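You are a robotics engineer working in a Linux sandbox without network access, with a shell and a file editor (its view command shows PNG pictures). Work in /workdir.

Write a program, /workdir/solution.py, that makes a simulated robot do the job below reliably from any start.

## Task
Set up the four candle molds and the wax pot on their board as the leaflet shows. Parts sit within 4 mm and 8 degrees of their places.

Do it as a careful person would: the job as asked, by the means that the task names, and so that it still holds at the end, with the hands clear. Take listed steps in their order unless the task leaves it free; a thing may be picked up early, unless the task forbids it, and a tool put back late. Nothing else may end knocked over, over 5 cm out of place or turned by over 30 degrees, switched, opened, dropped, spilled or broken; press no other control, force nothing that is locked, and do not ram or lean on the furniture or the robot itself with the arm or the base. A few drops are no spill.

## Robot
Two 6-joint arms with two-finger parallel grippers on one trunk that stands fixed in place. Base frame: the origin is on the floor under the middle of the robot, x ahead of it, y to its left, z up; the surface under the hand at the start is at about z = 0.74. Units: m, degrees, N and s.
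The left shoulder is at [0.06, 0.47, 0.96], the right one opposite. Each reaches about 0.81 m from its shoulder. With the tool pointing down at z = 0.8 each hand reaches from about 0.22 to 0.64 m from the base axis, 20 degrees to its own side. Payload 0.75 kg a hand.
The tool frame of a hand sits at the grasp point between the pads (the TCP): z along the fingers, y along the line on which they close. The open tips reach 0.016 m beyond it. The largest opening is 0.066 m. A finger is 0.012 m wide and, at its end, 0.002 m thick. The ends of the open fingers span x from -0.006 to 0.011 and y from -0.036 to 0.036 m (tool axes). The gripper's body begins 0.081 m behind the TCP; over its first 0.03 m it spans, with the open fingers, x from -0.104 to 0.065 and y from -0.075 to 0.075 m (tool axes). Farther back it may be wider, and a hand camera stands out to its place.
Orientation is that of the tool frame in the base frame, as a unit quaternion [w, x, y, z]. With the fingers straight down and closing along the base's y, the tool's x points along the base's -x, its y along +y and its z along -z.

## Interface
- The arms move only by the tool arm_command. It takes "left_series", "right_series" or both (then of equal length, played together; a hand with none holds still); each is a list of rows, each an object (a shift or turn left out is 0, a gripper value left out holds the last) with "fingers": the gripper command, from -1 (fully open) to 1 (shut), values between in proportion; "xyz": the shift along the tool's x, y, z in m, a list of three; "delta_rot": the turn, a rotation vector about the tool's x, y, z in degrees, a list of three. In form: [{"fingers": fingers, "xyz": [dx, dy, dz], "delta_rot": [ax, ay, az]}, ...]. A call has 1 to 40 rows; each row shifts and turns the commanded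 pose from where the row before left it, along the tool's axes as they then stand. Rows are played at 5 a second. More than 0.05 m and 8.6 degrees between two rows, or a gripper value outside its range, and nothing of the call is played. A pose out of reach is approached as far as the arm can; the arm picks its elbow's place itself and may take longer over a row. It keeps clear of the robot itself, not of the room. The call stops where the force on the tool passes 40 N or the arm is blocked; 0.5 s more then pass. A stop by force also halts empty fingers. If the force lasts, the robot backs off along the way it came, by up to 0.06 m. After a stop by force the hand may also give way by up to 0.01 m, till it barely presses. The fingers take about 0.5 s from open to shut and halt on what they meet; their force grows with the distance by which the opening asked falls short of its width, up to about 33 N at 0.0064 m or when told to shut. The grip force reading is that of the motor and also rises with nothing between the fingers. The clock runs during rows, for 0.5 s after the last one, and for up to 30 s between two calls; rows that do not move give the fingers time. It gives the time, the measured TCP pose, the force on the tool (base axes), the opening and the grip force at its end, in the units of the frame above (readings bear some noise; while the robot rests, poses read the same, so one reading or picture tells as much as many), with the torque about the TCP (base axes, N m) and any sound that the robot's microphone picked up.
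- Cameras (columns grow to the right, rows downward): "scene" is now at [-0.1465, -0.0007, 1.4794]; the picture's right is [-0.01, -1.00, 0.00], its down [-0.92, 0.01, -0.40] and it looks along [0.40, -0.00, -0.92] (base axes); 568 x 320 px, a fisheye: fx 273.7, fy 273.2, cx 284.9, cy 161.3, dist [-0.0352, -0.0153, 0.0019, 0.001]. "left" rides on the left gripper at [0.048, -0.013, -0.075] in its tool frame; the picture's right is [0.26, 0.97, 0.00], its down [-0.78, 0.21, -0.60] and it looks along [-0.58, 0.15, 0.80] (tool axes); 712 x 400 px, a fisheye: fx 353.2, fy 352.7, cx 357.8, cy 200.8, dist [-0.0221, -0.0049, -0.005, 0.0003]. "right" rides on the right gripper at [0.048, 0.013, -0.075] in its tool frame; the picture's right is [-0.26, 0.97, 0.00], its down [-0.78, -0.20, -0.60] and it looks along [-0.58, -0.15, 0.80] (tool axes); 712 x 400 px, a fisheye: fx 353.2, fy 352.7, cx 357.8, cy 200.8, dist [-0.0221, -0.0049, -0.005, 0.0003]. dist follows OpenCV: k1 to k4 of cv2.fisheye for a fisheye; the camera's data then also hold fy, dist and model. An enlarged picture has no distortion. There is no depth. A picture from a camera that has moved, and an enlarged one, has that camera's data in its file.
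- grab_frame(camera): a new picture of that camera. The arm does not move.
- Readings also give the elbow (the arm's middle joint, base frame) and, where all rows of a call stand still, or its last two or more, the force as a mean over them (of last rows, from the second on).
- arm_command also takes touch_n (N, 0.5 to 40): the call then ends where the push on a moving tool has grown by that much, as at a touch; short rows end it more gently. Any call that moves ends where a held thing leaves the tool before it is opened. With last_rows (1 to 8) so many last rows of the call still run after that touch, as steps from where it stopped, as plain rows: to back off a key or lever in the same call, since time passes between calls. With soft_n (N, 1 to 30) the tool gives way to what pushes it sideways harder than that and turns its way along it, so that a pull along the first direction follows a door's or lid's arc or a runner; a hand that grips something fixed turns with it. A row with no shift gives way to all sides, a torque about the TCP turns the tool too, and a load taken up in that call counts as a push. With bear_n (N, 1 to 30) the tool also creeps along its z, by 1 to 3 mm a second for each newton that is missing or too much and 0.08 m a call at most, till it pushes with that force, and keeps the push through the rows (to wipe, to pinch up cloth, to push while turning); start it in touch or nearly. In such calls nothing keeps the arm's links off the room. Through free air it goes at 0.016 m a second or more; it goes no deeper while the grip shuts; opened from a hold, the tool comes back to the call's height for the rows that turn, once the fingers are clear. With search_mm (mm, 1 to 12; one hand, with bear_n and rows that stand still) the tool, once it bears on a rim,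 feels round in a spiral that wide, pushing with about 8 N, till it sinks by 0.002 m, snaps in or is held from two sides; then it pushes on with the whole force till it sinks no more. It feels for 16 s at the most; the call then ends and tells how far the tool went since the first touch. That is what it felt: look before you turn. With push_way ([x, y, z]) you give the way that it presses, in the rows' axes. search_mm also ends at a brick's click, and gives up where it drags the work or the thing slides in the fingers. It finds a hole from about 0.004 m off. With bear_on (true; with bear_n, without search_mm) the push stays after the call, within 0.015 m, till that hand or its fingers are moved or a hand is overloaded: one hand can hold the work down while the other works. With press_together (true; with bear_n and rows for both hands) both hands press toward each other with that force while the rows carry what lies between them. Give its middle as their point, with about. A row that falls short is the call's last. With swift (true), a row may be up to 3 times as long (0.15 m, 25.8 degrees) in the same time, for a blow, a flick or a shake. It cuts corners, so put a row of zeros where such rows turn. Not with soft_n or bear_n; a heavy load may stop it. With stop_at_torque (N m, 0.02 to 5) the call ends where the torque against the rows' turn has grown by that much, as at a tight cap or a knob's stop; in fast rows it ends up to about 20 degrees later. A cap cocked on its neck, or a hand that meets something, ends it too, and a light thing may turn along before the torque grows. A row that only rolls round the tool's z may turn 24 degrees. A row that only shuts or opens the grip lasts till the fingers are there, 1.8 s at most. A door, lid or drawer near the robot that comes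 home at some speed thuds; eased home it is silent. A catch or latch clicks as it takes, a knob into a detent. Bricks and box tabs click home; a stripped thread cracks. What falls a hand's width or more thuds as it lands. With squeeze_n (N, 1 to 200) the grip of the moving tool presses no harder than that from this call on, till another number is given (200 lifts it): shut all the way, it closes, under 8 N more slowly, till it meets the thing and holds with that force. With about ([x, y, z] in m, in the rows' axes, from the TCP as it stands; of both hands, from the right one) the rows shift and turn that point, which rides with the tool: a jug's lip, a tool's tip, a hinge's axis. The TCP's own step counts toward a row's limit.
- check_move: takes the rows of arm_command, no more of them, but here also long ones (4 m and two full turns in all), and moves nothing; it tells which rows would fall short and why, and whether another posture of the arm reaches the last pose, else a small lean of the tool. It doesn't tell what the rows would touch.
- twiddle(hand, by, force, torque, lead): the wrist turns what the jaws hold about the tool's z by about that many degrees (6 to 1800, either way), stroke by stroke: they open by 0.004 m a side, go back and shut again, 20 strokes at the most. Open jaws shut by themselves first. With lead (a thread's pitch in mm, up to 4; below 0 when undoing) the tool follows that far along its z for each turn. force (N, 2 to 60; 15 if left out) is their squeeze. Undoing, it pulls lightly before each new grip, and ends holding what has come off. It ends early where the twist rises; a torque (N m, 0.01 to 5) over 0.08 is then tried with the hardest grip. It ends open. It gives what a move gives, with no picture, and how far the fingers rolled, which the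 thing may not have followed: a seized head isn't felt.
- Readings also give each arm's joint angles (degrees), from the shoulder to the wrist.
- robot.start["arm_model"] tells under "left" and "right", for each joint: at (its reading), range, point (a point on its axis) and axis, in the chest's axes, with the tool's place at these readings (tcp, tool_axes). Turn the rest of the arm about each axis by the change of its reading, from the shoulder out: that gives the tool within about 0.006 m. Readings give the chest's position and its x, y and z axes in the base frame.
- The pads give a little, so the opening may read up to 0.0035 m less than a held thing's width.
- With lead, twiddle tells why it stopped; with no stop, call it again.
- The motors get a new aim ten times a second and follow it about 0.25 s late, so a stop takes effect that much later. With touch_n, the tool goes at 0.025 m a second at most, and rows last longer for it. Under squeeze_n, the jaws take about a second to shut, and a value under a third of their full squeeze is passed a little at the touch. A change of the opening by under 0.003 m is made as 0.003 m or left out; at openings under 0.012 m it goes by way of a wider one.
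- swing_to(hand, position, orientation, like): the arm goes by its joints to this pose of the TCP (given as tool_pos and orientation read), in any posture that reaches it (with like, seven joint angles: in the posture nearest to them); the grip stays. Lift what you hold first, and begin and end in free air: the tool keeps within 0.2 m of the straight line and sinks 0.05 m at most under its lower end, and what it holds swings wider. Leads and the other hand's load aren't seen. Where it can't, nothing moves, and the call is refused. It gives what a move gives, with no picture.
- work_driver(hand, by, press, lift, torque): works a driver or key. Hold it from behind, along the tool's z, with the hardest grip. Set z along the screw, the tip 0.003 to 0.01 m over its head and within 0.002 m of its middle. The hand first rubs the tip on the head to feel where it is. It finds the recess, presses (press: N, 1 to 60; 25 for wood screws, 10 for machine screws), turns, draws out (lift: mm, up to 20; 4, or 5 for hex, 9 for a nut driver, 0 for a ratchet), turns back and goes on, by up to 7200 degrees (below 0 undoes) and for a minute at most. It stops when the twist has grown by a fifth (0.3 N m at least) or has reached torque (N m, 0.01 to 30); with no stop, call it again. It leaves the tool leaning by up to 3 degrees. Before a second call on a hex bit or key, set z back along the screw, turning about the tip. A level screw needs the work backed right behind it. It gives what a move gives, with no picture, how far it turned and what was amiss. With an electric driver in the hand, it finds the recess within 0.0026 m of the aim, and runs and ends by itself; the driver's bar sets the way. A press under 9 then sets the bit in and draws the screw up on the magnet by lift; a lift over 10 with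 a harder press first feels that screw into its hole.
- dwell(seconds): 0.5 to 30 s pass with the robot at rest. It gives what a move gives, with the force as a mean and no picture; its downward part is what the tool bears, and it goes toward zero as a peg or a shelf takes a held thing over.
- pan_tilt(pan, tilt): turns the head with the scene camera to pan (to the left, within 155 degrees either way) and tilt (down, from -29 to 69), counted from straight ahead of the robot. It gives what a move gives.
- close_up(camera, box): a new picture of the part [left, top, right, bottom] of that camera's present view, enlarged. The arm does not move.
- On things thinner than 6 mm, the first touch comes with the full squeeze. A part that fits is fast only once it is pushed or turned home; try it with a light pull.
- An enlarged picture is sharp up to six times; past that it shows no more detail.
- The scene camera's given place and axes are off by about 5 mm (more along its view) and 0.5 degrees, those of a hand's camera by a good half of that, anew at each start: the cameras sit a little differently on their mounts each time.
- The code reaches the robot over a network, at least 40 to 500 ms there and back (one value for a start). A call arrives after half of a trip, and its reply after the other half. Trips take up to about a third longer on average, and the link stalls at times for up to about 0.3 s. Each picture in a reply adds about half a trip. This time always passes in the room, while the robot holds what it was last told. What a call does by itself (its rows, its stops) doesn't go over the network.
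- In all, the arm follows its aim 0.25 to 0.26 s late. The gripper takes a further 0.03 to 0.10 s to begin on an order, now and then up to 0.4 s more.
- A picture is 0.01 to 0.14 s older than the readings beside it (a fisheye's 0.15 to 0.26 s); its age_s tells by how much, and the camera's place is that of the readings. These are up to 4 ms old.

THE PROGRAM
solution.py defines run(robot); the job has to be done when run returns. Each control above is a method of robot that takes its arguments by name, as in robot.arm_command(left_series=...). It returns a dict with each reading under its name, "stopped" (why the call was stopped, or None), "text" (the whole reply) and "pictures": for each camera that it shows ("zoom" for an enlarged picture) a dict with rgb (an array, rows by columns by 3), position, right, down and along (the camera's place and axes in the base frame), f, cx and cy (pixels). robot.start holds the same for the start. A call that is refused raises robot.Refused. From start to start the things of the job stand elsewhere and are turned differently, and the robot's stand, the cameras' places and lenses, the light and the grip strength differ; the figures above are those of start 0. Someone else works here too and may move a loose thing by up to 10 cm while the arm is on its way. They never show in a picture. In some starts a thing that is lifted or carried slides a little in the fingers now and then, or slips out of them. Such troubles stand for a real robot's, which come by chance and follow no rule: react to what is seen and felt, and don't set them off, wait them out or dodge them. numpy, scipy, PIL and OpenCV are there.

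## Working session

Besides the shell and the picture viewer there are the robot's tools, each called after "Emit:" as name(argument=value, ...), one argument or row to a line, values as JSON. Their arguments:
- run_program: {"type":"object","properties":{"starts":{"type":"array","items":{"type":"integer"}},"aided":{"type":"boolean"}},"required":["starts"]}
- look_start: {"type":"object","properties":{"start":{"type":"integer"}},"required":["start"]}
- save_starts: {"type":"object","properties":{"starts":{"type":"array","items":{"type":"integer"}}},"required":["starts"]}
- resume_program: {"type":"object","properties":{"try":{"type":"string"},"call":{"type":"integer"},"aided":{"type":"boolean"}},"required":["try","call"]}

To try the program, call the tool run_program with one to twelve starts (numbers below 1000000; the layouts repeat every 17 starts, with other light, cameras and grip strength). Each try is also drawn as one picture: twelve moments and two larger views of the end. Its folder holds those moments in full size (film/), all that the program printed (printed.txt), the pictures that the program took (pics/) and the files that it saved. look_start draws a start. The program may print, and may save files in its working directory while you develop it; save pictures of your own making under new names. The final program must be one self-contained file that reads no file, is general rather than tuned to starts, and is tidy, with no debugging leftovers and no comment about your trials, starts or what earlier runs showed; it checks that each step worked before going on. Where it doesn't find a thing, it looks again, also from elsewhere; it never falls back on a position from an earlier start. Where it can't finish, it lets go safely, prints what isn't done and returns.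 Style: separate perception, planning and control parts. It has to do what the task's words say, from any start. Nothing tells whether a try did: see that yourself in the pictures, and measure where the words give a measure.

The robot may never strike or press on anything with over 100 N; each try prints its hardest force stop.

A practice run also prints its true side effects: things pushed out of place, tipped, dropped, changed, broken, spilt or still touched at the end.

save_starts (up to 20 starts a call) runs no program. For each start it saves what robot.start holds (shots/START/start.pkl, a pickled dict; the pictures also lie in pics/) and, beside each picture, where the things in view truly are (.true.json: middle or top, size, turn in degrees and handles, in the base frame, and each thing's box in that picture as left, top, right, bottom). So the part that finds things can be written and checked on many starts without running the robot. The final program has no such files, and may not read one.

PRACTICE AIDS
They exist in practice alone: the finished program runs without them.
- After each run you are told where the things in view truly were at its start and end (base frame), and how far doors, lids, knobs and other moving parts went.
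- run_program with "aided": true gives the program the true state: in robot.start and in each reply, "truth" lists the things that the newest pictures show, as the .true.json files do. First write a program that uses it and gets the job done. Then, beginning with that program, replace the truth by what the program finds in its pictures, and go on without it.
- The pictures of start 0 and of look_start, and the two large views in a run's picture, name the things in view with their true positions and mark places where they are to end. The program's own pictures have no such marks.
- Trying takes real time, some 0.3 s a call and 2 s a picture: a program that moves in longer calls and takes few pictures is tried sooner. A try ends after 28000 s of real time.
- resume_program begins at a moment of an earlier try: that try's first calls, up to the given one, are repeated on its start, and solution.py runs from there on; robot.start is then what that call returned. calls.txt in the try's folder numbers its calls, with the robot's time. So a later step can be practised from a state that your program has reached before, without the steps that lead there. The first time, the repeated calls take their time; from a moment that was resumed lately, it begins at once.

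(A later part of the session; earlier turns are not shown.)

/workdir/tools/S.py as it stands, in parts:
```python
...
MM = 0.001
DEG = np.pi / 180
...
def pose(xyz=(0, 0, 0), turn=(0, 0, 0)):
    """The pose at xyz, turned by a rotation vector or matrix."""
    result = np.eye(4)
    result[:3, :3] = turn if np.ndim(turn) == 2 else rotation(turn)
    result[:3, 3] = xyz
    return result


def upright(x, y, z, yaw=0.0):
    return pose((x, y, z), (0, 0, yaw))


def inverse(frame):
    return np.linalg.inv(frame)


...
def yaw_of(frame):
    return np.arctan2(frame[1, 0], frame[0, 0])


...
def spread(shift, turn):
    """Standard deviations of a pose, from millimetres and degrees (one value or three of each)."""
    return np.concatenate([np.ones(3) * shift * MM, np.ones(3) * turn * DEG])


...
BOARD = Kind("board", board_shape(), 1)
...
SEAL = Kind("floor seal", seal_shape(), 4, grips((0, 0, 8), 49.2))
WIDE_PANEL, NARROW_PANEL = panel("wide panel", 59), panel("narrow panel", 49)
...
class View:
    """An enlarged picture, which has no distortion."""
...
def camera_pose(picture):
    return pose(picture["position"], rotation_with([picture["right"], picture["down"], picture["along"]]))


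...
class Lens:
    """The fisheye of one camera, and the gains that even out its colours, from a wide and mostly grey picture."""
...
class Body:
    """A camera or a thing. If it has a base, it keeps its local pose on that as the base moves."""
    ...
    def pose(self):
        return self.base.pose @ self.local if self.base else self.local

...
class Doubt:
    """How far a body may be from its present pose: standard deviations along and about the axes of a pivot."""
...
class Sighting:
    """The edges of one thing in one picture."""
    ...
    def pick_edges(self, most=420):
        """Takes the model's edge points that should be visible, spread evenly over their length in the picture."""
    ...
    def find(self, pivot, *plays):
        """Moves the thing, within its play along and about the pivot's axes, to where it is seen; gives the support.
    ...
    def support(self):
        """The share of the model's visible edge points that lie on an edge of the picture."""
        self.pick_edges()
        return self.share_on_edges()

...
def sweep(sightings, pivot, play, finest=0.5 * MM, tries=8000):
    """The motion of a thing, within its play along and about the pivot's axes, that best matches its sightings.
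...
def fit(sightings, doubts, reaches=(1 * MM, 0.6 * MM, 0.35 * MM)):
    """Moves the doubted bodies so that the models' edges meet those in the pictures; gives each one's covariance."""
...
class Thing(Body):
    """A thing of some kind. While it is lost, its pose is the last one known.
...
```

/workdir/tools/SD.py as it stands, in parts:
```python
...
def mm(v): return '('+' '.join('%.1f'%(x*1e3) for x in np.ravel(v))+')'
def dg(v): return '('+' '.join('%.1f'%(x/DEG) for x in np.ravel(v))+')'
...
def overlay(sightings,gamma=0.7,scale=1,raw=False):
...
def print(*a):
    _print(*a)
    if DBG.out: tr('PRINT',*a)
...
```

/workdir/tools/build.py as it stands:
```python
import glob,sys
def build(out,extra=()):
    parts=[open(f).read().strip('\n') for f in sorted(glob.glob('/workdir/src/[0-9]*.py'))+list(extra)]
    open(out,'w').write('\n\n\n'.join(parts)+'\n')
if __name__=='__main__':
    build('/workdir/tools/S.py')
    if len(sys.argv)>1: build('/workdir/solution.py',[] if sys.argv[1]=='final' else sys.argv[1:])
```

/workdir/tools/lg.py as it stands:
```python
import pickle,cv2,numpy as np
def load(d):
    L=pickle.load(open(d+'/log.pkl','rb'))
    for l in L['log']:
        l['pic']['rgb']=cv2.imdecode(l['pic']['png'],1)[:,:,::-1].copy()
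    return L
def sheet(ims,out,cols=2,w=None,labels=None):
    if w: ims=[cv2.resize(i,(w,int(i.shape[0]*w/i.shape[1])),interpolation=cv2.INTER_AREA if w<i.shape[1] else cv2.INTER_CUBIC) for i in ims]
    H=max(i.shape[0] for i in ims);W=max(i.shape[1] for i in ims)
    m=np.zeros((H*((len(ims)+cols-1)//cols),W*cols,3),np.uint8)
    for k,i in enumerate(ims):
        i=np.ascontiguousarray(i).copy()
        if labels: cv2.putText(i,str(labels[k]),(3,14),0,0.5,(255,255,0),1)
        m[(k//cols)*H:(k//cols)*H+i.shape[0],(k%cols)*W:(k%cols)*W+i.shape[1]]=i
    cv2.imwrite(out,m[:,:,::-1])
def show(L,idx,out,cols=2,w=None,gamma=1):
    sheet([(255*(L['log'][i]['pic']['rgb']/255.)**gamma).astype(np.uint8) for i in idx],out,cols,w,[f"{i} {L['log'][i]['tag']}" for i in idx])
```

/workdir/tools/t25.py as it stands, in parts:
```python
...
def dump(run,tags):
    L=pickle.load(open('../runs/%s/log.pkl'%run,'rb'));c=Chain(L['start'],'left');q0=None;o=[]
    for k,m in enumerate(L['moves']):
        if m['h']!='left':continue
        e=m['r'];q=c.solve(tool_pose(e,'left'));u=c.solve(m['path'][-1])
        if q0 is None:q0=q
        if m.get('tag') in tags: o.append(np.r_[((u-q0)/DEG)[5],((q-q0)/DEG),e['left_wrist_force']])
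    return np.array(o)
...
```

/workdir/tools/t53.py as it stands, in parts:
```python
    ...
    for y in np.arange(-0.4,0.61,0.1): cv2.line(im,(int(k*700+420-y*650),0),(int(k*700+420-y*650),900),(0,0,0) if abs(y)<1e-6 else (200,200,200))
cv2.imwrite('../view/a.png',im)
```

```bash
cd /workdir; cat src/50_plan.py
```

```text
# ======================================================================================================================
# Planning
# ======================================================================================================================

STAND_OFF = 40 * MM
HOVER = 14 * MM
LIFT = 35 * MM
MEETING_COST = 10
LEDGE = np.array([0.18, 0.82])      # x and z of the front edge of the robot's own deck
MEETING_POSES = np.array([pose((x, y, 0.94), turn) for x, y in ((0.33, 0), (0.42, 0), (0.37, -0.1), (0.37, 0.1))
                          for turn in Rotation.random(1000, 0).as_matrix()])


def backed(tool, distance):
    return tool @ pose((0, 0, -distance))


def canted(seat, angle):
    """The pose, a little above its seat, in which a part is let go that is canted by so many degrees."""
    return seat @ pose((0, 0, (6 + 0.4 * abs(angle)) * MM), (angle * DEG, 0, 0)) @ pose((0, 0, -6 * MM))


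def ledge_gap(tools):
    """How far a hand stays from where the robot's guard would stop it for the sake of its deck."""
    corners = hand_shape(WIDEST).corners
    beyond = tools[..., ::2, :3] @ corners.T + (tools[..., ::2, 3] - LEDGE)[..., None]
    return np.linalg.norm(np.maximum(beyond, 0), axis=-2).min(axis=-1)


def daring(arm):
    """How much of the usual margins is given up, from 0 to 1. It grows with repeated setbacks."""
    return np.clip(len(arm.mishaps) - 1, 0, 2) / 2


def posture_cost(arm, tools):
    """How awkward poses are for an arm; infinite where they are out of reach or too near a limit or the deck."""
    angles = arm.calibration.solve(tools)
    _, lift, elbow, roll, bend, spin = np.moveaxis(angles / DEG, -1, 0)
    allowed = np.array((np.abs(lift) < 69 + 0.7 * daring(arm)) & (elbow > 21 - 5 * daring(arm)) & (elbow < 148)
                       & (np.abs(roll) < 130) & (bend > 25 - 10 * daring(arm)) & (bend < 120) & (np.abs(spin) < 165))
    near_deck = allowed & (tools[..., 0, 3] < 0.45)
    allowed[near_deck] = ledge_gap(tools[near_deck]) > 22 * MM
    strains = ((45 - elbow) / 12, (elbow - 130) / 15, (bend - 100) / 10, (50 - bend) / 12, np.abs(roll) / 60,
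               (np.abs(spin) - 110) / 35, (np.abs(lift) - 64) / 3)
    tried_before = sum(np.abs(angles - mishap).max(axis=-1) < 15 * DEG for mishap in arm.mishaps)
    return np.where(allowed, sum(np.maximum(strain, 0) ** 2 for strain in strains) + 3 * tried_before, np.inf)


def clearance(tool, width, cloud):
    """How far a hand stays from the points of a cloud, or from more than a light touch of the table."""
    hand, points = hand_shape(round(width, 3)), carry(inverse(tool), cloud)
    points = points[(np.abs(points - (-0.02, 0, -0.11)) < (0.13, 0.12, 0.17)).all(axis=1)]
    return min(hand.distance(points).min(initial=0.04), carry(tool, hand.corners)[:, 2].min() - TABLE_Z + 5.5 * MM)


def blind_cost(kind, grip):
    """How badly the hand's camera sees the foot of a part that is held so."""
    x, _, z = inverse(grip.tool)[:3, 3] - (0.048, 0, -0.075)
    angle = np.arctan2(-x, z) / DEG
    return (max(0, 10 - angle) / 4) ** 2 + (max(0, angle - 24) / 6) ** 2 * (kind.shape.size[2] > 0.06)


@dataclass(eq=False)
class Stance:
    """An arm that holds a part at a pose with a grip."""
    arm: "Arm"
    grip: Grip
    where: np.ndarray
    cost: float

    def tool(self):
        return self.where @ self.grip.tool


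@dataclass(eq=False)
class Plan:
    """How a part is taken and put down, and the pairs of stances that pass it from hand to hand in between."""
    take: Stance
    put: Stance
    meetings: tuple = ()
    arrives: bool = True


class Stances:
    """The ways in which an arm can hold a part at a pose, or one that looks alike, and lift it by some height."""

    def __init__(self, arm, kind, grips, where, lift, cloud, extras=0.0, cants=(0,)):
        self.arm, self.grips, self.cloud, self.best = arm, grips, cloud, {}
        self.poses = np.array([canted(alike, cant) for alike in kind.alike(where) for cant in cants])
        tools = self.poses[None] @ np.array([grip.tool for grip in grips])[:, None]
        costs = [posture_cost(arm, at) for at in (tools, raised(tools, lift), backed(tools, STAND_OFF))]
        leans = np.arccos(np.clip(-tools[..., 2, 2], -1, 1))
        self.costs = np.mean(costs, axis=0) + (leans / (25 * DEG)) ** 2 + np.reshape(extras, (-1, 1))
        self.costs += np.resize(np.divide(cants, 3) ** 2, len(self.poses))
        self.bounds = self.costs.min(axis=1)

    def with_grip(self, index):
        """The best stance with one of the grips that keeps the hand clear of other things."""
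        if index not in self.best:
            grip = self.grips[index]
            best = Stance(self.arm, grip, None, np.inf)
            for i in np.argsort(self.costs[index]):
                if self.costs[index, i] >= best.cost:
                    break
                tool = self.poses[i] @ grip.tool
                gap = min(clearance(tool, grip.opening, self.cloud), clearance(tool, grip.width, self.cloud),
                          clearance(backed(tool, STAND_OFF), grip.opening, self.cloud) - 6 * MM)
                cost = self.costs[index, i] + (max(0, 12 * MM - gap) / (4 * MM)) ** 2
                if gap > (1.5 - 2.5 * daring(self.arm)) * MM and cost < best.cost:
                    best = Stance(self.arm, grip, self.poses[i], cost)
            self.best[index] = best
        return self.best[index]

    def all(self):
        return sorted((stance for stance in map(self.with_grip, range(len(self.grips))) if stance.cost < np.inf),
                      key=lambda stance: stance.cost + stance.grip.cost)


class Holding(Stances):
    """The one way in which an arm holds a part already."""

    def __init__(self, arm, grips):
        self.arm, self.grips = arm, grips
        self.bounds = np.array([0 if grip is arm.grip else np.inf for grip in grips])
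        self.best = {index: Stance(arm, grip, None, self.bounds[index]) for index, grip in enumerate(grips)}


def same_grip(all_takes, all_puts):
    """The cheapest cost and pair of stances that share an arm and a grip."""
    best = np.inf, None, None
    for takes, puts in itertools.product(all_takes, all_puts):
        bounds = takes.bounds + puts.bounds + [grip.cost for grip in takes.grips]
        for index in np.argsort(bounds):
            if takes.arm is not puts.arm or bounds[index] >= best[0]:
                break
            take, put = takes.with_grip(index), puts.with_grip(index)
            best = min(best, (take.cost + put.cost + take.grip.cost, take, put), key=lambda option: option[0])
    return best


class Planner:
    def __init__(self, scene, arms):
        self.scene, self.arms = scene, arms

    def nearest_arm(self, point):
        return min(self.arms, key=lambda arm: arm.stretch_to(point))

    def next_place(self, places):
        """The open place of the leaflet's earliest unfinished step that is the hardest to reach."""
        def stretch(place):
            point = self.scene.seat(place)[:3, 3]
            return self.nearest_arm(point).stretch_to(point)

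        still_open = [place for place in places if place not in self.scene.placed]
        return max((place for place in still_open if place.kind is still_open[0].kind), key=stretch)

    def parts_for(self, place, places):
        """The loose parts that fit a place, best first.

        That is one in a hand, else one handled before, else the one as far left among them as the place among its like.
        """
        parts = sorted(self.scene.loose(place.kind), key=lambda part: part.pose[1, 3])
        others = [other for other in places if other.kind is place.kind and other not in self.scene.placed]
        rank = sum(self.scene.seat(other)[1, 3] < self.scene.seat(place)[1, 3] - 0.01 for other in others)
        return ([part for part in parts if part.base in self.arms]
                or sorted(parts, key=lambda part: (is_untouched(part), abs(parts.index(part) - rank))))

    def guides_offset(self, guides):
        """How far the tops of the parts in the given places stand aside from where they belong, on the board."""
        offsets = [np.zeros(3)] * (not guides)
        for guide in guides:
            top = (0, 0, guide.kind.shape.size[2])
            offsets.append(carry(self.scene.placed[guide].local, top) - carry(guide.seat, top))
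        return np.mean(offsets, axis=0) * (1, 1, 0)

    def plan(self, part, place, setbacks):
        """The easiest way to bring a part to a place, or None. The more setbacks, the sooner it is gripped anew."""
        kind, cloud, holder = part.kind, self.scene.cloud(without=part), part.base if part.base in self.arms else None
        grips = kind.grips + ([holder.grip] if holder else [] if part.fell_from is None else kind.spare_grips)
        takes = ([Holding(holder, grips)] if holder
                 else [Stances(arm, kind, grips, part.pose, LIFT, cloud) for arm in self.arms])
        blind = [blind_cost(kind, grip) for grip in grips]
        puts = [Stances(arm, kind, grips, self.scene.seat(place), max(place.gates) + HOVER, cloud, blind, kind.cants)
                for arm in self.arms]
        cost, take, put = same_grip(takes, puts)
        options = [(cost + (4 * setbacks ** 2 if holder else 0), Plan(take, put))]
        if options[0][0] > 14 and 0 in kind.tips:
            options.append(self.by_table(kind, takes, puts, cloud))
        if min(cost for cost, _ in options) > (60 if 0 in kind.tips else 14):
            options.append(self.by_air(kind, takes, puts))
        cost, plan = min(options, key=lambda option: option[0])
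        return plan if cost < np.inf else None

    def free_poses(self, kind, cloud):
        """Upright poses for a thing at a few free spots amid the others on the table, which both arms reach well.

        One that can't stand gets room to topple, as far as there is any.
        """
        table = ConvexHull([self.scene.leaflet.pose[:2, 3], *self.scene.footprints]).equations
        spots = np.array(list(itertools.product(np.arange(0.26, 0.7, 0.015), np.arange(-0.2, 0.21, 0.015))))
        spots = spots[(spots @ table[:, :2].T + table[:, 2] < 0).all(axis=1)]
        room = KDTree(cloud[:, :2]).query(spots)[0] - np.linalg.norm(kind.shape.corners[:, :2], axis=1).max()
        wanted = 0.03 if 0 in kind.tips else kind.shape.size.max()
        awkward = sum(arm.stretch_to(spots) ** 2 for arm in self.arms) + 3 * np.maximum(0, wanted - room)
        roomy, yaws = room > 8 * MM, np.arange(0, 360 / kind.folds, 30) * DEG if kind.folds else (0,)
        return [upright(*spots[roomy][index], TABLE_Z, yaw)
                for index in peaks(spots[roomy], -awkward[roomy], 0.05, 6) for yaw in yaws]

    def by_table(self, kind, takes, puts, cloud):
        """The cost of moving a part by way of a free spot on the table, and the plan for getting it there."""
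        best = np.inf, None
        for where in self.free_poses(kind, cloud):
            there = [Stances(arm, kind, puts[0].grips, where, LIFT, cloud) for arm in self.arms]
            cost, take, put = same_grip(takes, there)
            cost += 6 + same_grip(there, puts)[0] if cost < best[0] else np.inf
            if cost < best[0]:
                best = cost, Plan(take, put, arrives=False)
        return best

    def by_air(self, kind, takes, puts):
        """The cost and plan of passing a part from hand to hand, by way of its side grips where once won't do."""
        best, ends = (np.inf, None), {stances.arm: stances.all()[:16] for stances in puts}
        holds = [(take.cost + take.grip.cost, take, take, ()) for stances in takes for take in stances.all()]
        for _ in range(3):
            holds.sort(key=lambda hold: hold[0])
            for arm in self.arms:
                for put in ends[arm]:
                    cost, _, take, meetings = pass_on(kind, holds, put, best[0])
                    if cost < best[0]:
                        best = cost, Plan(take, put, meetings)
            holds = [pass_on(kind, holds, Stance(arm, grip, None, 0), best[0] - MEETING_COST)
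                     for arm in self.arms for grip in kind.side_grips]
        return best

    def resting_place(self, arm):
        """A pose on the table in which the arm can put its load down: nearly upright if it can, else as it hangs."""
        load, cloud, closing = arm.load, self.scene.cloud(without=arm.load), arm.load.local[1, :3]
        turns = [pose(turn=closing * angle * DEG) for angle in (0, -8, 8, -16, 16)] + [DOWN @ load.local]
        for turn, where in itertools.product(turns, self.free_poses(load.kind, cloud)):
            for stance in Stances(arm, load.kind, [arm.grip], where @ load.kind.resting(turn), LIFT, cloud).all():
                return stance.where
        raise Trouble(f"there is no room to put the {load.kind.name} down")

    def route(self, arm, goal):
        """The sections of a path in joint angles to the goal's, as low as it can be while it clears all things."""
        start, other_hands = arm.angles(), [other.skin() for other in self.arms if other is not arm]
        cloud = np.vstack([self.scene.cloud(without=arm.load), *other_hands])
        lowest = min(arm.calibration.forward(angles)[2, 3] for angles in (start, goal))
        best = -np.inf, None
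        for level in lowest + np.arange(0, 0.3, 0.03):
            up, down = climb(arm, start, level), climb(arm, goal, level)
            across = np.linspace(up[-1], down[-1], int(np.abs(down[-1] - up[-1]).max() / (2 * DEG)) + 2)
            gap = np.inf
            for angles in across:
                gap = min(gap, loaded_clearance(arm, angles, cloud))
                if gap <= best[0]:
                    break
            if gap > best[0]:
                best = gap, (up[1:], across[1:], down[-2::-1])
            if gap > 22 * MM:
                break
        return best[1]

    def viewing_postures(self, arm, spots, heights, sight=(-0.42, 0, 0.91)):
        """Easy postures, the plainest first, in which a line of sight of the hand's camera meets one of the spots."""
        cloud, options = self.scene.cloud(), []
        yaws, tilts, rolls = range(-135, 136, 45), (-25, 0, 25), (-20, 0, 20)
        for spot, height, yaw, tilt, roll in itertools.product(spots, heights, yaws, tilts, rolls):
            tool = pose(turn=(0, 0, yaw * DEG)) @ DOWN @ pose(turn=(roll * DEG, tilt * DEG, 0))
            line = tool[:3, :3] @ sight
            tool[:3, 3] = spot + line * height / line[2] - tool[:3, :3] @ arm.mount[:3, 3]
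            angles = arm.calibration.solve(tool)
            if (posture_cost(arm, tool) < 3 and angles[2] > 38 * DEG and line[2] < -0.7
                    and clearance(raised(tool, -20 * MM), WIDEST, cloud) > 30 * MM):
                options.append((abs(tilt) + abs(roll) + abs(yaw) / 3 - 1000 * height, angles))
        return [angles for _, angles in sorted(options, key=lambda option: option[0])]

    def postures_round(self, arm, spot):
        """Postures for seeing a spot from three sides that are far apart, other ones after each setback."""
        postures = self.viewing_postures(arm, [spot], (0.19, 0.23))
        eyes = [carry(arm.calibration.forward(angles), arm.mount[:3, 3]) for angles in postures]
        chosen = [len(arm.mishaps) ** 2 % len(postures)] if postures else []
        while 0 < len(chosen) < 3:
            chosen.append(KDTree([eyes[index] for index in chosen]).query(eyes)[0].argmax())
        return [postures[index] for index in chosen]

    def calibration_posture(self, arm, tried):
        """A posture for seeing the board: first a plain one, then the one about which the calibration knows least."""
        spots = carry(self.scene.board.pose, [(along, 0, BOARD_TOP * MM) for along in (-0.14, 0, 0.12)])
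        postures = [angles for angles in self.viewing_postures(arm, spots, (0.17, 0.22), (-0.3, 0, 0.95))
                    if all(np.abs(angles - other).max() > 10 * DEG for other in tried)]
        if not postures:
            raise Trouble(f"the {arm.side} hand can't get a view of the board")
        return max(postures if tried else postures[:1],
                   key=lambda angles: np.linalg.norm(arm.calibration.deviations(angles) / spread(1, 0.3)))


def pass_on(kind, holds, wanted, limit):
    """The cheapest way, under a limit, from one of the other arm's holds to a wanted stance.

    A hold is its cost, its stance, the stance that took the part, and the meetings since; the cheap ones come first.
    """
    best = np.inf, wanted, None, ()
    for cost, stance, take, meetings in holds:
        cost += MEETING_COST + wanted.cost + wanted.grip.cost
        if cost >= min(best[0], limit):
            break
        if stance.arm is not wanted.arm:
            extra, pair = meeting(kind, stance.arm, stance.grip, wanted.arm, wanted.grip)
            if cost + extra < min(best[0], limit):
                best = cost + extra, wanted, take, (*meetings, pair)
    return best


@lru_cache(maxsize=None)
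def meeting(kind, giver, giving, taker, taking):
    """The cost and stances of the easiest hand-over from one grip to another, each hand coming from its own side."""
    best = np.inf, None
    for turn in kind.alike(np.eye(4))[::1 if kind.folds else 6]:
        gap = gap_between_hands(giving, taking, turn)
        if gap > 12 * MM:
            wheres = MEETING_POSES @ pose(-carry(giving.tool, FINGER_TIP))
            costs, sides = (max(0, 30 * MM - gap) / (8 * MM)) ** 2, 0
            for arm, grip in ((giver, giving.tool), (taker, turn @ taking.tool)):
                tools = wheres @ grip
                costs = costs + sum(posture_cost(arm, at) for at in (tools, backed(tools, 2 * STAND_OFF)))
                costs = costs + (np.arccos(np.clip(-tools[:, 2, 2], -1, 1)) / (60 * DEG)) ** 2
                sides = sides + backed(tools, arm.chain.hand)[:, 1, 3] * np.sign(arm.chain.shoulder[1])
            costs = np.where(sides > 0.2, costs / 2, np.inf)
            if costs.min() < best[0]:
                where = wheres[costs.argmin()]
                best = costs.min(), (Stance(giver, giving, where, 0), Stance(taker, taking, where @ turn, 0))
    return best


def gap_between_hands(giving, taking, turn):
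    """How far two hands stay apart on a part, the taker's grip being turned about the part's axis."""
    relative = inverse(giving.tool) @ turn @ taking.tool
    if relative[2, 2] > np.cos(55 * DEG):
        return 0.0
    giver, taker = hand_shape(round(giving.opening, 3)), hand_shape(round(taking.opening, 3))
    return min(giver.distance(carry(relative, taker.skin)).min(),
               taker.distance(carry(inverse(relative), giver.skin)).min())


def climb(arm, angles, level):
    """Joint angles on the way up to a height of the tool: straight up while the arm reaches, then by its shoulder."""
    tool, path = arm.calibration.forward(angles), [angles]
    rise = max(0.0, level - tool[2, 3])
    for height in np.linspace(0, rise, int(np.ceil(rise / 0.02 - 1e-6)) + 1)[1:]:
        if posture_cost(arm, raised(tool, height)) == np.inf:
            swing = (level - arm.calibration.forward(path[-1])[2, 3]) / arm.stretch_to(tool[:3, 3])
            return np.array(path + [path[-1] - (0, swing, 0, 0, 0, 0)])
        path.append(arm.calibration.solve(raised(tool, height)))


def loaded_clearance(arm, angles, cloud):
    """How far the hand and its load stay from the points of a cloud and from the table."""
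    tool = arm.calibration.forward(angles)
    gap = min(clearance(tool, max(arm.width(), arm.opening), cloud), tool[2, 3] - TABLE_Z - 0.02, ledge_gap(tool))
    if arm.load:
        load = Thing(arm.load.kind, tool @ arm.load.local)
        near = cloud[(np.abs(cloud - load.middle()) < 0.1).all(axis=1)]
        gap = min(gap, load.distance(near).min(initial=1), load.corners()[:, 2].min() - TABLE_Z)
    return gap
```

```bash
cd /workdir; cat tools/rq.py; cat tools/rp.py; cat tools/dbg.py; cat runs/049_start216/pics/088_zoom.json | tr -d ' \n'; echo; cat runs/049_start216/pics/103_zoom.json | tr -d ' \n'
```

```text
# state from a debug run + pictures from a final run of the same start
from rp import *
from builtins import print
class Mix:
    def __init__(s,dbg,n,fin):
        s.R=Run(dbg);s.J,_,s.a,_=s.R.state(n);s.d='/workdir/runs/'+fin;s.nom={}
        rd={}
        for name,a,e in s.R.log:
            rd.update(e)
            if name=='close_up' and a['camera']!='scene':
                s.nom[a['camera']]=inverse(tool_pose(rd,a['camera']))@camera_pose(e['pictures']['zoom'])
    def pic(s,k):
        p=json.load(open(s.d+'/pics/%03d_zoom.json'%k));p['rgb']=cv2.imread(s.d+'/pics/%03d_zoom.png'%k)[:,:,::-1].copy();return p
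    def look(s,k,side,width=WIDEST):
        p=s.pic(k);arm=[a for a in s.J.arms if a.side==side][0]
        q=arm.chain.solve(camera_pose(p)@inverse(s.nom[side]))
        camera=Body(arm.calibration.forward(q)@arm.mount)
        fingers=Body(inverse(arm.mount),fingers_shape(round(width,3)),camera)
        return View(p,camera,s.J.eyes.lenses[side].gains),[*s.J.scene.things(),fingers]
    def head(s,ks): return [View(s.pic(k),s.J.eyes.head,s.J.eyes.lenses['scene'].gains) for k in ks]
import sys,glob,pickle,json,os,types
sys.path.insert(0,'/workdir/tools')
import build;build.build('/workdir/tools/SD.py',['/workdir/tools/dbg.py'])
from SD import *
import SD
from lg import sheet
class Run:
    Refused=RuntimeError
    def __init__(s,name):
        s.d=glob.glob('/workdir/runs/%s*'%name)[0];s.log=pickle.load(open(s.d+'/calls.pkl','rb'))
        s.pics=sorted(glob.glob(s.d+'/pics/*_zoom.png'));s.zi={};k=0
        for i,(n,a,e) in enumerate(s.log):
            if n=='close_up': s.zi[i]=k;k+=1
        s.i=0
    def reply(s,i):
        n,a,e=s.log[i];e=dict(e);e['pictures']={c:dict(p) for c,p in e['pictures'].items()}
        for c,p in e['pictures'].items():
            p['rgb']=(cv2.imdecode(p['png'],1) if p.get('png') is not None else cv2.imread(s.pics[s.zi[i]] if c=='zoom' else s.d+'/pics/000_%s.png'%c))[:,:,::-1].copy()
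        return e
    def __getattr__(s,name):
        if name.startswith('_') or name=='start': raise AttributeError(name)
        def f(**a):
            assert s.log[s.i][0]==name,(s.i,s.log[s.i][0],name);s.i+=1;return s.reply(s.i-1)
        return f
    def state(s,n):
        f=glob.glob(s.d+'/snap/%04d_*.pkl'%n);f=[x for x in f if 'fill' not in x][0]
        J,a,k=thaw(open(f,'rb').read(),s);s.i=n-1;DBG.job=J;DBG.n=n-1;DBG.out=sys.stdout;DBG.snap=False
        for c,l in J.eyes.lenses.items():
            if not hasattr(l,'gains'): l.gains=Lens({'f':1,'fy':1,'cx':0,'cy':0,'dist':[0]*4,'rgb':cv2.imread(s.d+'/pics/000_%s.png'%c)[:,:,::-1]}).gains
        for m,_,e in s.log[:n]:
            if e.get('truth'):
                DBG.last=e['truth'];true_board()
        return J,os.path.basename(f)[5:-4],a,k
    def redo(s,n):
        J,name,a,k=s.state(n);os.chdir('/workdir/tools')
        try: getattr(J.eyes,name)(*a,**k)
        except Trouble as e: print('   trouble',e)
        return J
# ---- debug harness ----
import pickle, io, os, time, traceback, sys
np.set_printoptions(precision=2, suppress=True, linewidth=220)
class DBG:
    out=None; n=0; k=0; job=None; truth={}; depth=0; log=[]; sight=[]; dir='.'; cpu=0; snap=True
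def tr(*a):
    J=DBG.job
    DBG.out.write('%4d %6.1f '%(DBG.n,J.link.readings.get('t',0) if J else 0)+'  '*DBG.depth+' '.join(str(x) for x in a)+'\n'); DBG.out.flush()
def wrapped(angle, period=2 * np.pi): return (angle + period / 2) % period - period / 2
def mm(v): return '('+' '.join('%.1f'%(x*1e3) for x in np.ravel(v))+')'
def dg(v): return '('+' '.join('%.1f'%(x/DEG) for x in np.ravel(v))+')'
def _names():
    N={}
    for k,v in list(globals().items()):
        if isinstance(v,Kind):
            N[id(v)]=('K',k); N[id(v.shape)]=('S',k)
            for i,g in enumerate(v.grips+v.spare_grips): N[id(g)]=('G',k,i)
    return N
class _P(pickle.Pickler):
    def persistent_id(s,o):
        if o is s.robot: return ('R',)
        if o is s.robot.Refused: return ('X',)
        if isinstance(o,View): return ('N',)
        if isinstance(o,Place): return ('P',[i for i,p in enumerate(DBG.job.places) if p is o][0]) if any(p is o for p in DBG.job.places) else None
        return s.N.get(id(o))
class _U(pickle.Unpickler):
    def persistent_load(s,p):
        g=globals()
        return {'R':lambda:s.robot,'X':lambda:s.robot.Refused,'N':lambda:None,'K':lambda:g[p[1]],'S':lambda:g[p[1]].shape,'G':lambda:(g[p[1]].grips+g[p[1]].spare_grips)[p[2]],'P':lambda:s.places[p[1]]}[p[0]]()
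    def find_class(s,m,n): return globals()[n] if n in globals() and isinstance(globals()[n],type) and not m.startswith(('numpy','scipy')) else super().find_class(m,n)
def freeze(obj):
    J=DBG.job; f=io.BytesIO(); p=_P(f); p.robot=J.link.robot; p.N=_names()
    keep=J.link.readings; J.link.readings={k:v for k,v in keep.items() if k not in('pictures','truth','text')}
    import types
    m=sys.modules.get(Job.__module__)
    if m is None or getattr(m,'Job',None) is not Job:
        m=types.ModuleType(Job.__module__) if m is None else m; sys.modules[Job.__module__]=m
        for k,v in globals().items():
            if isinstance(v,type): setattr(m,k,v)
    try: p.dump(obj)
    finally: J.link.readings=keep
    return f.getvalue()
def thaw(b,robot):
    u=_U(io.BytesIO(b)); u.robot=robot; u.places=leaflet_steps(); return u.load()
_call=Link.call
def call(self,name,**a):
    r=_call(self,name,**a); DBG.n+=1
    if r.get('truth'):
        for t in r['truth']: DBG.truth[t['name'],t.get('id',tuple(np.round(t['centre'],2)))]=t
        DBG.last=r['truth']
    e={k:v for k,v in r.items() if k!='pictures'}
    e['pictures']={c:{**{k:v for k,v in p.items() if k!='rgb'},'png':cv2.imencode('.png',p['rgb'][:,:,::-1])[1] if not os.path.isdir('pics') else None} for c,p in (r.get('pictures') or {}).items()}
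    DBG.log.append((name,a,e))
    if r.get('stopped'): tr('STOPPED',r['stopped'])
    if 'heard' in r.get('text','') or 'sound' in r.get('text',''): tr('SOUND',[l for l in r['text'].split('\n') if 'heard' in l or 'sound' in l])
    return r
Link.call=call
_si=Sighting.__init__
def si(self,*a,**k):
    _si(self,*a,**k)
    if self.thing.shape is not HANDLE: DBG.sight.append(self)
Sighting.__init__=si
def overlay(sightings,gamma=0.7,scale=1,raw=False):
    view=sightings[0].view
    im=(255*(view.rgb/255).clip(0,1)**gamma).astype(np.uint8)
    if scale!=1: im=cv2.resize(im,None,fx=scale,fy=scale,interpolation=cv2.INTER_CUBIC)
    for s in ([] if raw else sightings):
        s.pick_edges(most=1500)
        if len(s.points)==0: continue
        s.measure(4)
        ok=((np.abs(s.offsets)<max(1.2,0.3*MM*s.scale()))&(s.weights>0.3)).any(axis=1)
        for p,o in zip(s.pixels,ok): cv2.circle(im,tuple((((p+0.5)*scale-0.5)*16).astype(int)),20,(0,255,255) if o else (255,0,255),-1,cv2.LINE_AA,4)
    return im
TN={'board':'mold board','wide panel':'side panel','narrow panel':'side panel','collar':'clamp collar','bridge':'long bridge'}
def true_board():
    for t in getattr(DBG,'last',[]):
        if t['name']=='mold board': DBG.tb=t
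    t=getattr(DBG,'tb',None)
    if t is None: return None
    y=t['yaw']*DEG; y+=np.pi*round((yaw_of(DBG.job.scene.board.pose)-y)/np.pi)
    return upright(*t['centre'][:2],TABLE_Z,y)
def vs_truth(thing):
    B=true_board()
    if B is None: return ''
    W=B@inverse(DBG.job.scene.board.pose); P=W@thing.pose
    c=carry(P,thing.shape.middle)
    ts=[t for t in DBG.last if t['name']==TN.get(thing.kind.name,thing.kind.name)]
    if not ts: return ''
    t=min(ts,key=lambda t:np.linalg.norm(np.array(t['centre'])-c))
    e=B[:3,:3].T@(c-np.array(t['centre']))
    if np.linalg.norm(e)>0.04: return ''
    return 'ERR %s yaw %.1f tilt %.1f/%s'%(mm(e),wrapped(yaw_of(P)-t['yaw']*DEG,np.pi/2)/DEG if thing.kind.folds else 0,lean_of(P)/DEG,t.get('tilt'))
def inb(p):
    r=inverse(DBG.job.scene.board.pose)@p
    return mm(r[:3,3])+dg([np.arctan2(r[0,2],r[2,2]),np.arctan2(r[1,2],r[2,2]),yaw_of(r)])
def wrap_eye(name):
    f=getattr(Eyes,name)
    def g(self,*a,**k):
        if name in('check_load','find_load') and len(a)>1: return f(self,*a,**k)
        DBG.sight=[]; n0=DBG.n; sc=DBG.job.scene
        if DBG.snap:
            os.makedirs('snap',exist_ok=True); open('snap/%04d_%s.pkl'%(n0+1,name),'wb').write(freeze((DBG.job,a,k)))
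        arm=a[0] if a and isinstance(a[0],Arm) else None
        before={t:t.pose for t in sc.all}; lost=sc.lost(); hold=arm.load.local if arm and arm.load else None; t0=time.process_time(); res='RAISED'; tool=arm.pose if arm else None
        try:
            res=f(self,*a,**k); return res
        finally:
            dt=time.process_time()-t0
            if lost:
                for t in sc.all:
                    if t in lost or t not in before: tr('  ',t.kind.name,'LOST' if t.lost else mm(t.pose[:3,3])+dg([yaw_of(t.pose),lean_of(t.pose)])+' '+vs_truth(t))
            if arm is None or name=='scan':
                DBG.sight=[Sighting(v,t,sc.things()) for v in dict.fromkeys(s.view for s in list(DBG.sight)) for t in sc.things()]
                tr(name.upper(),'%.1fs'%dt)
            ss=list({(id(s.view),id(s.thing)):s for s in DBG.sight}.values()); txt=[]
            if arm and name!='scan':
                for s in ss:
                    th=s.thing
                    if not isinstance(th,Thing): txt.append('b%.2f/%d'%(s.support(),len(s.points)))
                    elif th not in before: continue
                    elif th.kind in (BOARD,RACK,BLOCK):
                        c=carry(inverse(before[th]),arm.pose[:3,3])*(1,1,0)
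                        txt.append('%s%.2f/%d'%(th.kind.name[0],s.support(),len(s.points))+mm(carry(th.pose,c)-carry(before[th],c)))
                    elif th is arm.load:
                        d=step_between(hold,th.local)
                        txt+=['L%.2f/%d'%(s.support(),len(s.points)),'dh'+mm(d[:3])+dg(d[3:]),'@'+inb(th.pose),vs_truth(th)]
                    else: txt+=['| %s %.2f/%d'%(th.kind.name[:6],s.support(),len(s.points)),'@'+inb(th.pose),vs_truth(th)]
                if name=='calibrate':
                    d=step_between(tool,arm.pose); txt.append('dT'+mm(d[:3])+'%.1f'%(np.linalg.norm(d[3:])/DEG))
                tr(name.upper(),arm.side[0],*txt,'%.1fs'%dt,'' if res is None else res)
            for i,v in enumerate(dict.fromkeys(s.view for s in ss)):
                os.makedirs('ov',exist_ok=True)
                cv2.imwrite('ov/%04d_%s.jpg'%(n0+1+i,name),overlay([s for s in ss if s.view is v and (s.thing in sc.all or not isinstance(s.thing,Thing))] or ss[:1])[:,:,::-1],[1,92])
    setattr(Eyes,name,g)
for _n in ('survey','scan','find_mount','calibrate','find_part','check_load','find_load','watch','find_seated'): wrap_eye(_n)
def wrap(cls,name,pre=None,post=None):
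    f=getattr(cls,name)
    def g(self,*a,**k):
        if pre: tr(name,pre(self,*a,**k))
        n0=DBG.n; DBG.depth+=bool(pre)
        try: r=f(self,*a,**k)
        finally: DBG.depth-=bool(pre)
        if post:
            m=post(self,r,DBG.n-n0,*a,**k)
            if m is not None: tr(name,m)
        return r
    setattr(cls,name,g)
_search=search
def search(views,kind,*a):
    r=_search(views,kind,*a)
    if DBG.out: tr('   merits',kind.name,[('%.2f'%m,mm(t.pose[:2,3]),int(lean_of(t.pose)/DEG)) for t,m in r.items()])
    return r
_ff=Eyes.find_fallen
def ff(self,part,looks,least):
    os.makedirs('snap',exist_ok=True);os.makedirs('ov',exist_ok=True);t0=time.process_time()
    open('snap/%04d_fallen.pkl'%DBG.n,'wb').write(freeze((DBG.job,part,[(v.camera,b) for v,b in looks])))
    reconcile(looks,self.scene.things());merit,found=search_fallen(looks,part,self.scene.things());t=Thing(part.kind,found)
    if merit>least:
        part.pose,part.lost=found,False
        if part.kind is POT: turn_handle(looks,part);t.pose=part.pose
    tr('FALLEN',part.kind.name,'%.2f'%merit,'moved',mm(found[:3,3]-part.fell_from[:3,3]),'lean %.0f'%(lean_of(found)/DEG),vs_truth(t),'%.1fs'%(time.process_time()-t0))
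    cv2.imwrite('ov/%04d_fallen.jpg'%DBG.n,np.hstack([overlay([Sighting(v,t,b)]) for v,b in looks])[:,:,::-1])
Eyes.find_fallen=ff
def sdesc(st):
    T=st.tool();q=st.arm.calibration.solve(T)/DEG
    return '%s lean%.0f c%.1f w%.0f q%s'%(st.arm.side[0],np.arccos(np.clip(-T[2,2],-1,1))/DEG,st.cost,st.grip.width*1e3,q.round().astype(int))
def frc(arm): return 'F'+str(np.array(arm.link.readings[arm.side+'_wrist_force']).round(0).astype(int))
def _fill(s,place,n):
    if DBG.snap:
        os.makedirs('snap',exist_ok=True); open('snap/%04d_fill.pkl'%DBG.n,'wb').write(freeze(DBG.job))
    return '%s %s'%(place.kind.name,mm(place.seat[:3,3]))
wrap(Job,'fill',_fill); wrap(Job,'pass_gate',lambda s,arm,seat,gates,gate:mm(gate)); wrap(Job,'recover',lambda s,*a:'')
wrap(Job,'take',lambda s,st,p:sdesc(st)); wrap(Job,'insert',lambda s,arm,seat,g:sdesc(Stance(arm,arm.grip,s.scene.board.pose@seat,0))); wrap(Job,'set_down',lambda s,arm,w:sdesc(Stance(arm,arm.grip,w,0))); wrap(Job,'hand_over',lambda s,a,b:sdesc(a)+' -> '+sdesc(b))
wrap(Job,'lower',None,lambda s,r,n,arm,goal,h:'n%d to %.1f off%s @%s %s %s'%(n,h*1e3,mm(arm.load.pose[:3,3]-goal[:3,3]),inb(arm.load.pose),frc(arm),vs_truth(arm.load) if 0 else ''))
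wrap(Arm,'settle',None,lambda s,r,n,tool,point,tol,free=1:'n%d off%s %.1f %s'%(n,mm(carry(s.pose,point)-carry(tool,point)),apart(s.pose,tool)[1]/DEG,frc(s)))
wrap(Arm,'set_fingers',None,lambda s,r,n,o:'%.1f -> %.1f g%.1f %s'%(o*1e3,s.width()*1e3,s.link.readings[s.side+'_gripper_force'],frc(s)) if n else None)
_print=print
def print(*a):
    _print(*a)
    if DBG.out: tr('PRINT',*a)
def run(robot):
    DBG.out=open('trace.txt','w'); t0=time.process_time()
    try:
        if RESUME:
            DBG.job=thaw(RESUME[1],robot); DBG.n=RESUME[0]; DBG.job.link.readings.update(robot.start); DBG.job.run()
        else:
            DBG.job=Job(robot); DBG.last=robot.start.get('truth') or []; DBG.job.run()
    except BaseException as e:
        tr(traceback.format_exc()); print('EXC',repr(e))
    finally:
        print('placed',len(DBG.job.scene.placed),'calls',DBG.n,'t',DBG.job.link.readings.get('t'),'cpu',round(time.process_time()-t0))
        pickle.dump(DBG.log,open('calls.pkl','wb'))
RESUME=None
{"position":[0.5722,0.0824,0.9788],"right":[-0.9646,-0.2534,0.0733],"down":[-0.2146,0.9155,0.3404],"along":[-0.1534,0.3127,-0.9374],"f":649.4,"cx":386.7,"cy":474.1,"age_s":0.188}
{"position":[0.5723,0.0853,0.9627],"right":[-0.9621,-0.2608,0.0792],"down":[-0.22,0.9147,0.3392],"along":[-0.161,0.3088,-0.9374],"f":646.5,"cx":390.7,"cy":472.7,"age_s":0.178}
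```

```bash
cd /workdir/tools; export OMP_NUM_THREADS=1 OPENBLAS_NUM_THREADS=1; cat > t90.py <<'E'
from rp import *
from builtins import print
d='/workdir/runs/049_start216'
def pic(k):
    p=json.load(open(d+'/pics/%03d_zoom.json'%k));p['rgb']=cv2.imread(d+'/pics/%03d_zoom.png'%k)[:,:,::-1].copy();return p
def rel(b,t):
    r=inverse(b.pose)@t.pose
    return mm(r[:3,3])+dg([np.arctan2(r[0,2],r[2,2]),np.arctan2(r[1,2],r[2,2]),yaw_of(r)])
def pnp(p,obj,img):
    K=np.array([[p['f'],0,p['cx']],[0,p['f'],p['cy']],[0,0,1]])
    ok,r,t=cv2.solvePnP(np.array(obj,float)*MM,np.array(img,float)*712/700,K,None,flags=cv2.SOLVEPNP_IPPE)
    return pose(t.ravel(),r.ravel())
g=Lens({'f':1,'fy':1,'cx':0,'cy':0,'dist':[0]*4,'rgb':cv2.imread(d+'/pics/000_left.png')[:,:,::-1]}).gains
ims=[]
X=-150
init={72:([(X+44,20,28),(X+33,20,28),(X+33,-20,28),(X+44,-20,28),(X-33,20,28),(X-44,20,28),(X-44,-20,28),(X-33,-20,28)],
          [(126,75),(182,89),(168,267),(121,258),(483,179),(528,191),(458,338),(418,329)])}
def fitall(k,start,panel=None):
    p=pic(k);cam=Body(camera_pose(p));v=View(p,cam,g)
    b=Thing(BOARD,start);seal=Thing(SEAL,upright(X*MM,0,28*MM),b)
    bl=[b,seal]+([panel] if panel else [])
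    s=Sighting(v,b,bl);sup=s.find(b.pose@pose((X*MM,0,0.028)),spread((8,8,8),(3,3,3)))
    fit([s],{b:Doubt(b,b.pose@pose((X*MM,0,0.028)),spread(3,2))})
    ss=Sighting(v,seal,bl);print(k,'board %.2f'%s.support(),'seal at nominal %.2f'%ss.support(),end=' ')
    su=ss.find(seal.pose,spread((4,4,3),(5,5,6)));print('seal %.2f'%su,rel(b,seal))
    return v,b,seal,[s,ss]
p=pic(72)
for sg in (1,-1):
    o=np.array(init[72][0])*(1,sg,1)
    T=camera_pose(p)@pnp(p,o-(0,0,28),init[72][1])@pose((0,0,-0.028));print(sg,T[:3,2],T[:3,3],yaw_of(T)/DEG)
    if T[2,2]>0: B=T
v,b,seal,ss=fitall(72,B);ims.append(overlay(ss))
pickle.dump(b.pose,open('/tmp/b216.pkl','wb'))
B=upright(*(b.pose@pose((X*MM,0,0)))[:2,3],0.74,yaw_of(b.pose))@pose((-X*MM,0,0))
for k in (85,88,103):
    p=pic(k);cam=Body(camera_pose(p));v=View(p,cam,g);b=Thing(BOARD,B);s=Sighting(v,b,[b])
    b.pose=sweep([s],cam.pose,spread(0,8),3*MM,30000)@b.pose
    s.pick_edges();b.pose=sweep([s],b.pose@pose((X*MM,0,0.028)),spread((9,9,14),(3,3,3)),1*MM,30000)@b.pose
    v,b,seal,ss=fitall(k,b.pose)
    best=[]
    for y in (27.3,-27.3):
        pn=Thing(WIDE_PANEL,upright(X*MM,y*MM,(8+{85:50,88:42,103:24}[k])*MM),b);sp=Sighting(v,pn,[])
        su=sp.find(pn.pose@pose((0,0,0.05)),spread((6,6,10),(4,4,4)));best.append((su,pn,sp))
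    su,pn,sp=max(best,key=lambda x:x[0]);print('  panel %.2f'%su,rel(b,pn));ims.append(overlay(ss+[sp]))
cv2.imwrite('../view/a.png',np.vstack([np.hstack(ims[:2]),np.hstack(ims[2:])])[:,:,::-1])
E
python3 t90.py; grep -h -A6 "pass_gate (36" ../runs/048_start204/trace.txt | cut -c1-260 | head -60
```

```text
1 [-0.   -0.02 -1.  ] [ 0.53 -0.06  0.8 ] -89.00137557965051
-1 [0.   0.02 1.  ] [ 0.53 -0.06  0.75] -89.00137557965282
72 board 0.97 seal at nominal 0.36 seal 0.85 (-150.3 -0.4 28.1)(-0.1 0.1 0.1)
85 board 0.53 seal at nominal 0.26 seal 0.35 (-150.1 -1.0 28.2)(-0.1 0.2 0.0)
  panel 0.82 (-149.8 26.8 57.6)(0.0 0.0 0.1)
88 board 0.53 seal at nominal 0.20 seal 0.34 (-150.2 -0.8 28.2)(-0.1 0.1 -0.0)
  panel 0.83 (-150.9 25.3 46.5)(-0.2 0.2 -0.4)
103 board 0.52 seal at nominal 0.00 seal 0.08 (-150.5 2.3 27.7)(-0.2 1.0 0.0)
  panel 0.81 (-152.4 24.5 30.4)(-0.6 0.6 -0.1)
  69  213.0     pass_gate (36.0)
  70  213.0       WATCH l L0.89/244 dh(-0.0 0.4 -0.0)(0.3 -0.0 0.0) @(-150.3 29.5 57.1)(-0.2 -0.4 0.1) ERR (0.2 -0.8 -0.9) yaw 0.1 tilt 0.5/0 b0.94/316(-0.4 -0.2 -0.0) | floor  0.81/391 @(-150.3 0.0 28.2)(-0.1 0.0 90.2) ERR (0.5 -0.7 -0.3) yaw 0.2 tilt 0.1/0 0
  71  215.7       settle n1 off(0.0 -0.2 0.1) 0.3 F[ 1 -1 -1]
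  72  215.7       WATCH l L0.88/244 dh(-0.1 -0.1 -0.0)(-0.0 0.0 0.0) @(-150.4 27.4 47.0)(-0.1 0.2 0.2) ERR (0.4 -0.4 -1.0) yaw 0.2 tilt 0.2/0 b0.92/310(-0.4 -0.1 0.0) | floor  0.77/392 @(-150.2 0.0 28.2)(-0.4 0.1 90.2) ERR (0.5 -0.7 -0.3) yaw 0.2 tilt 0.4/0 0.
  72  215.7       settle n0 off(0.4 -0.0 0.0) 0.3 F[ 1 -1 -1]
  74  220.9       lower n2 to 23.0 off(2.4 -0.2 23.7) @(-150.0 29.3 31.7)(-0.2 -0.0 0.1) F[-1  0 -2] 
  74  220.9     pass_gate (20.0)
--
  99  277.0     pass_gate (36.0)
 100  277.0       WATCH l L0.89/219 dh(-0.3 0.0 -0.0)(0.0 0.1 0.0) @(-149.8 -26.5 58.1)(0.0 0.0 0.1) ERR (0.7 -1.1 -0.9) yaw 0.1 tilt 0.0/0 b0.90/288(-0.1 0.3 -0.2) | floor  0.79/203 @(-150.2 0.7 28.2)(-0.3 0.2 90.1) ERR (0.5 -0.1 -0.3) yaw 0.1 tilt 0.4/0 0.5s
 101  279.8       settle n1 off(-0.2 -0.6 0.4) 0.1 F[-2  1 -1]
 102  279.8       WATCH l L0.88/242 dh(0.2 0.3 0.0)(0.2 -0.1 -0.0) @(-150.0 -27.1 47.3)(-0.1 -0.1 0.0) ERR (0.4 -0.8 -0.7) yaw 0.0 tilt 0.2/0 b0.92/288(0.3 -0.2 0.1) | floor  0.81/213 @(-150.1 0.7 28.3)(-0.5 0.2 90.1) ERR (0.6 -0.0 -0.2) yaw 0.1 tilt 0.5/0 0.7
 102  279.8       settle n0 off(-0.2 -0.5 0.3) 0.2 F[-2  1 -1]
 104  285.1       lower n2 to 23.0 off(0.0 -0.4 22.3) @(-150.1 -26.9 30.3)(0.1 0.0 -0.1) F[ 1 -1 -2] 
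 104  285.1     pass_gate (20.0)
--
 134  346.4     pass_gate (36.0)
 135  346.4       WATCH l b0.98/355(0.4 -0.3 0.3) | floor  0.78/112 @(-150.2 0.7 28.3)(-0.5 0.2 89.9) ERR (0.5 -0.1 -0.2) yaw -0.1 tilt 0.6/0 0.2s 
 138  352.5       settle n3 off(0.0 0.6 -0.3) 0.3 F[ 0  0 -2]
 140  356.4       lower n2 to 23.0 off(0.1 -0.0 21.5) @(-123.3 0.5 29.5)(0.0 -0.0 90.1) F[ 4 -3  0] 
 140  356.4     pass_gate (20.0)
 141  356.4       WATCH l b0.99/345(-0.3 0.2 -0.1) 0.2s 
 146  365.8       settle n5 off(-0.1 -0.0 1.9) 0.1 F[-5  3 -1]
--
 174  424.3     pass_gate (36.0)
 175  424.3       WATCH l b1.00/86(0.5 -0.1 -0.0) | floor  0.59/247 @(-150.4 0.4 28.2)(-0.5 0.1 90.1) ERR (0.3 -0.4 -0.3) yaw 0.1 tilt 0.5/0 0.3s 
 177  428.7       settle n2 off(0.1 -0.7 -0.8) 0.3 F[ 1 -1  0]
 179  432.6       lower n2 to 23.0 off(0.8 0.5 22.5) @(-178.5 0.9 30.5)(0.0 -0.2 89.9) F[ 3 -2  0] 
 179  432.6     pass_gate (20.0)
 180  432.6       WATCH l b1.00/70(-0.1 -0.0 0.0) 0.1s 
 184  440.1       settle n4 off(-0.4 0.1 0.3) 0.0 F[ 1  0 -1]
```

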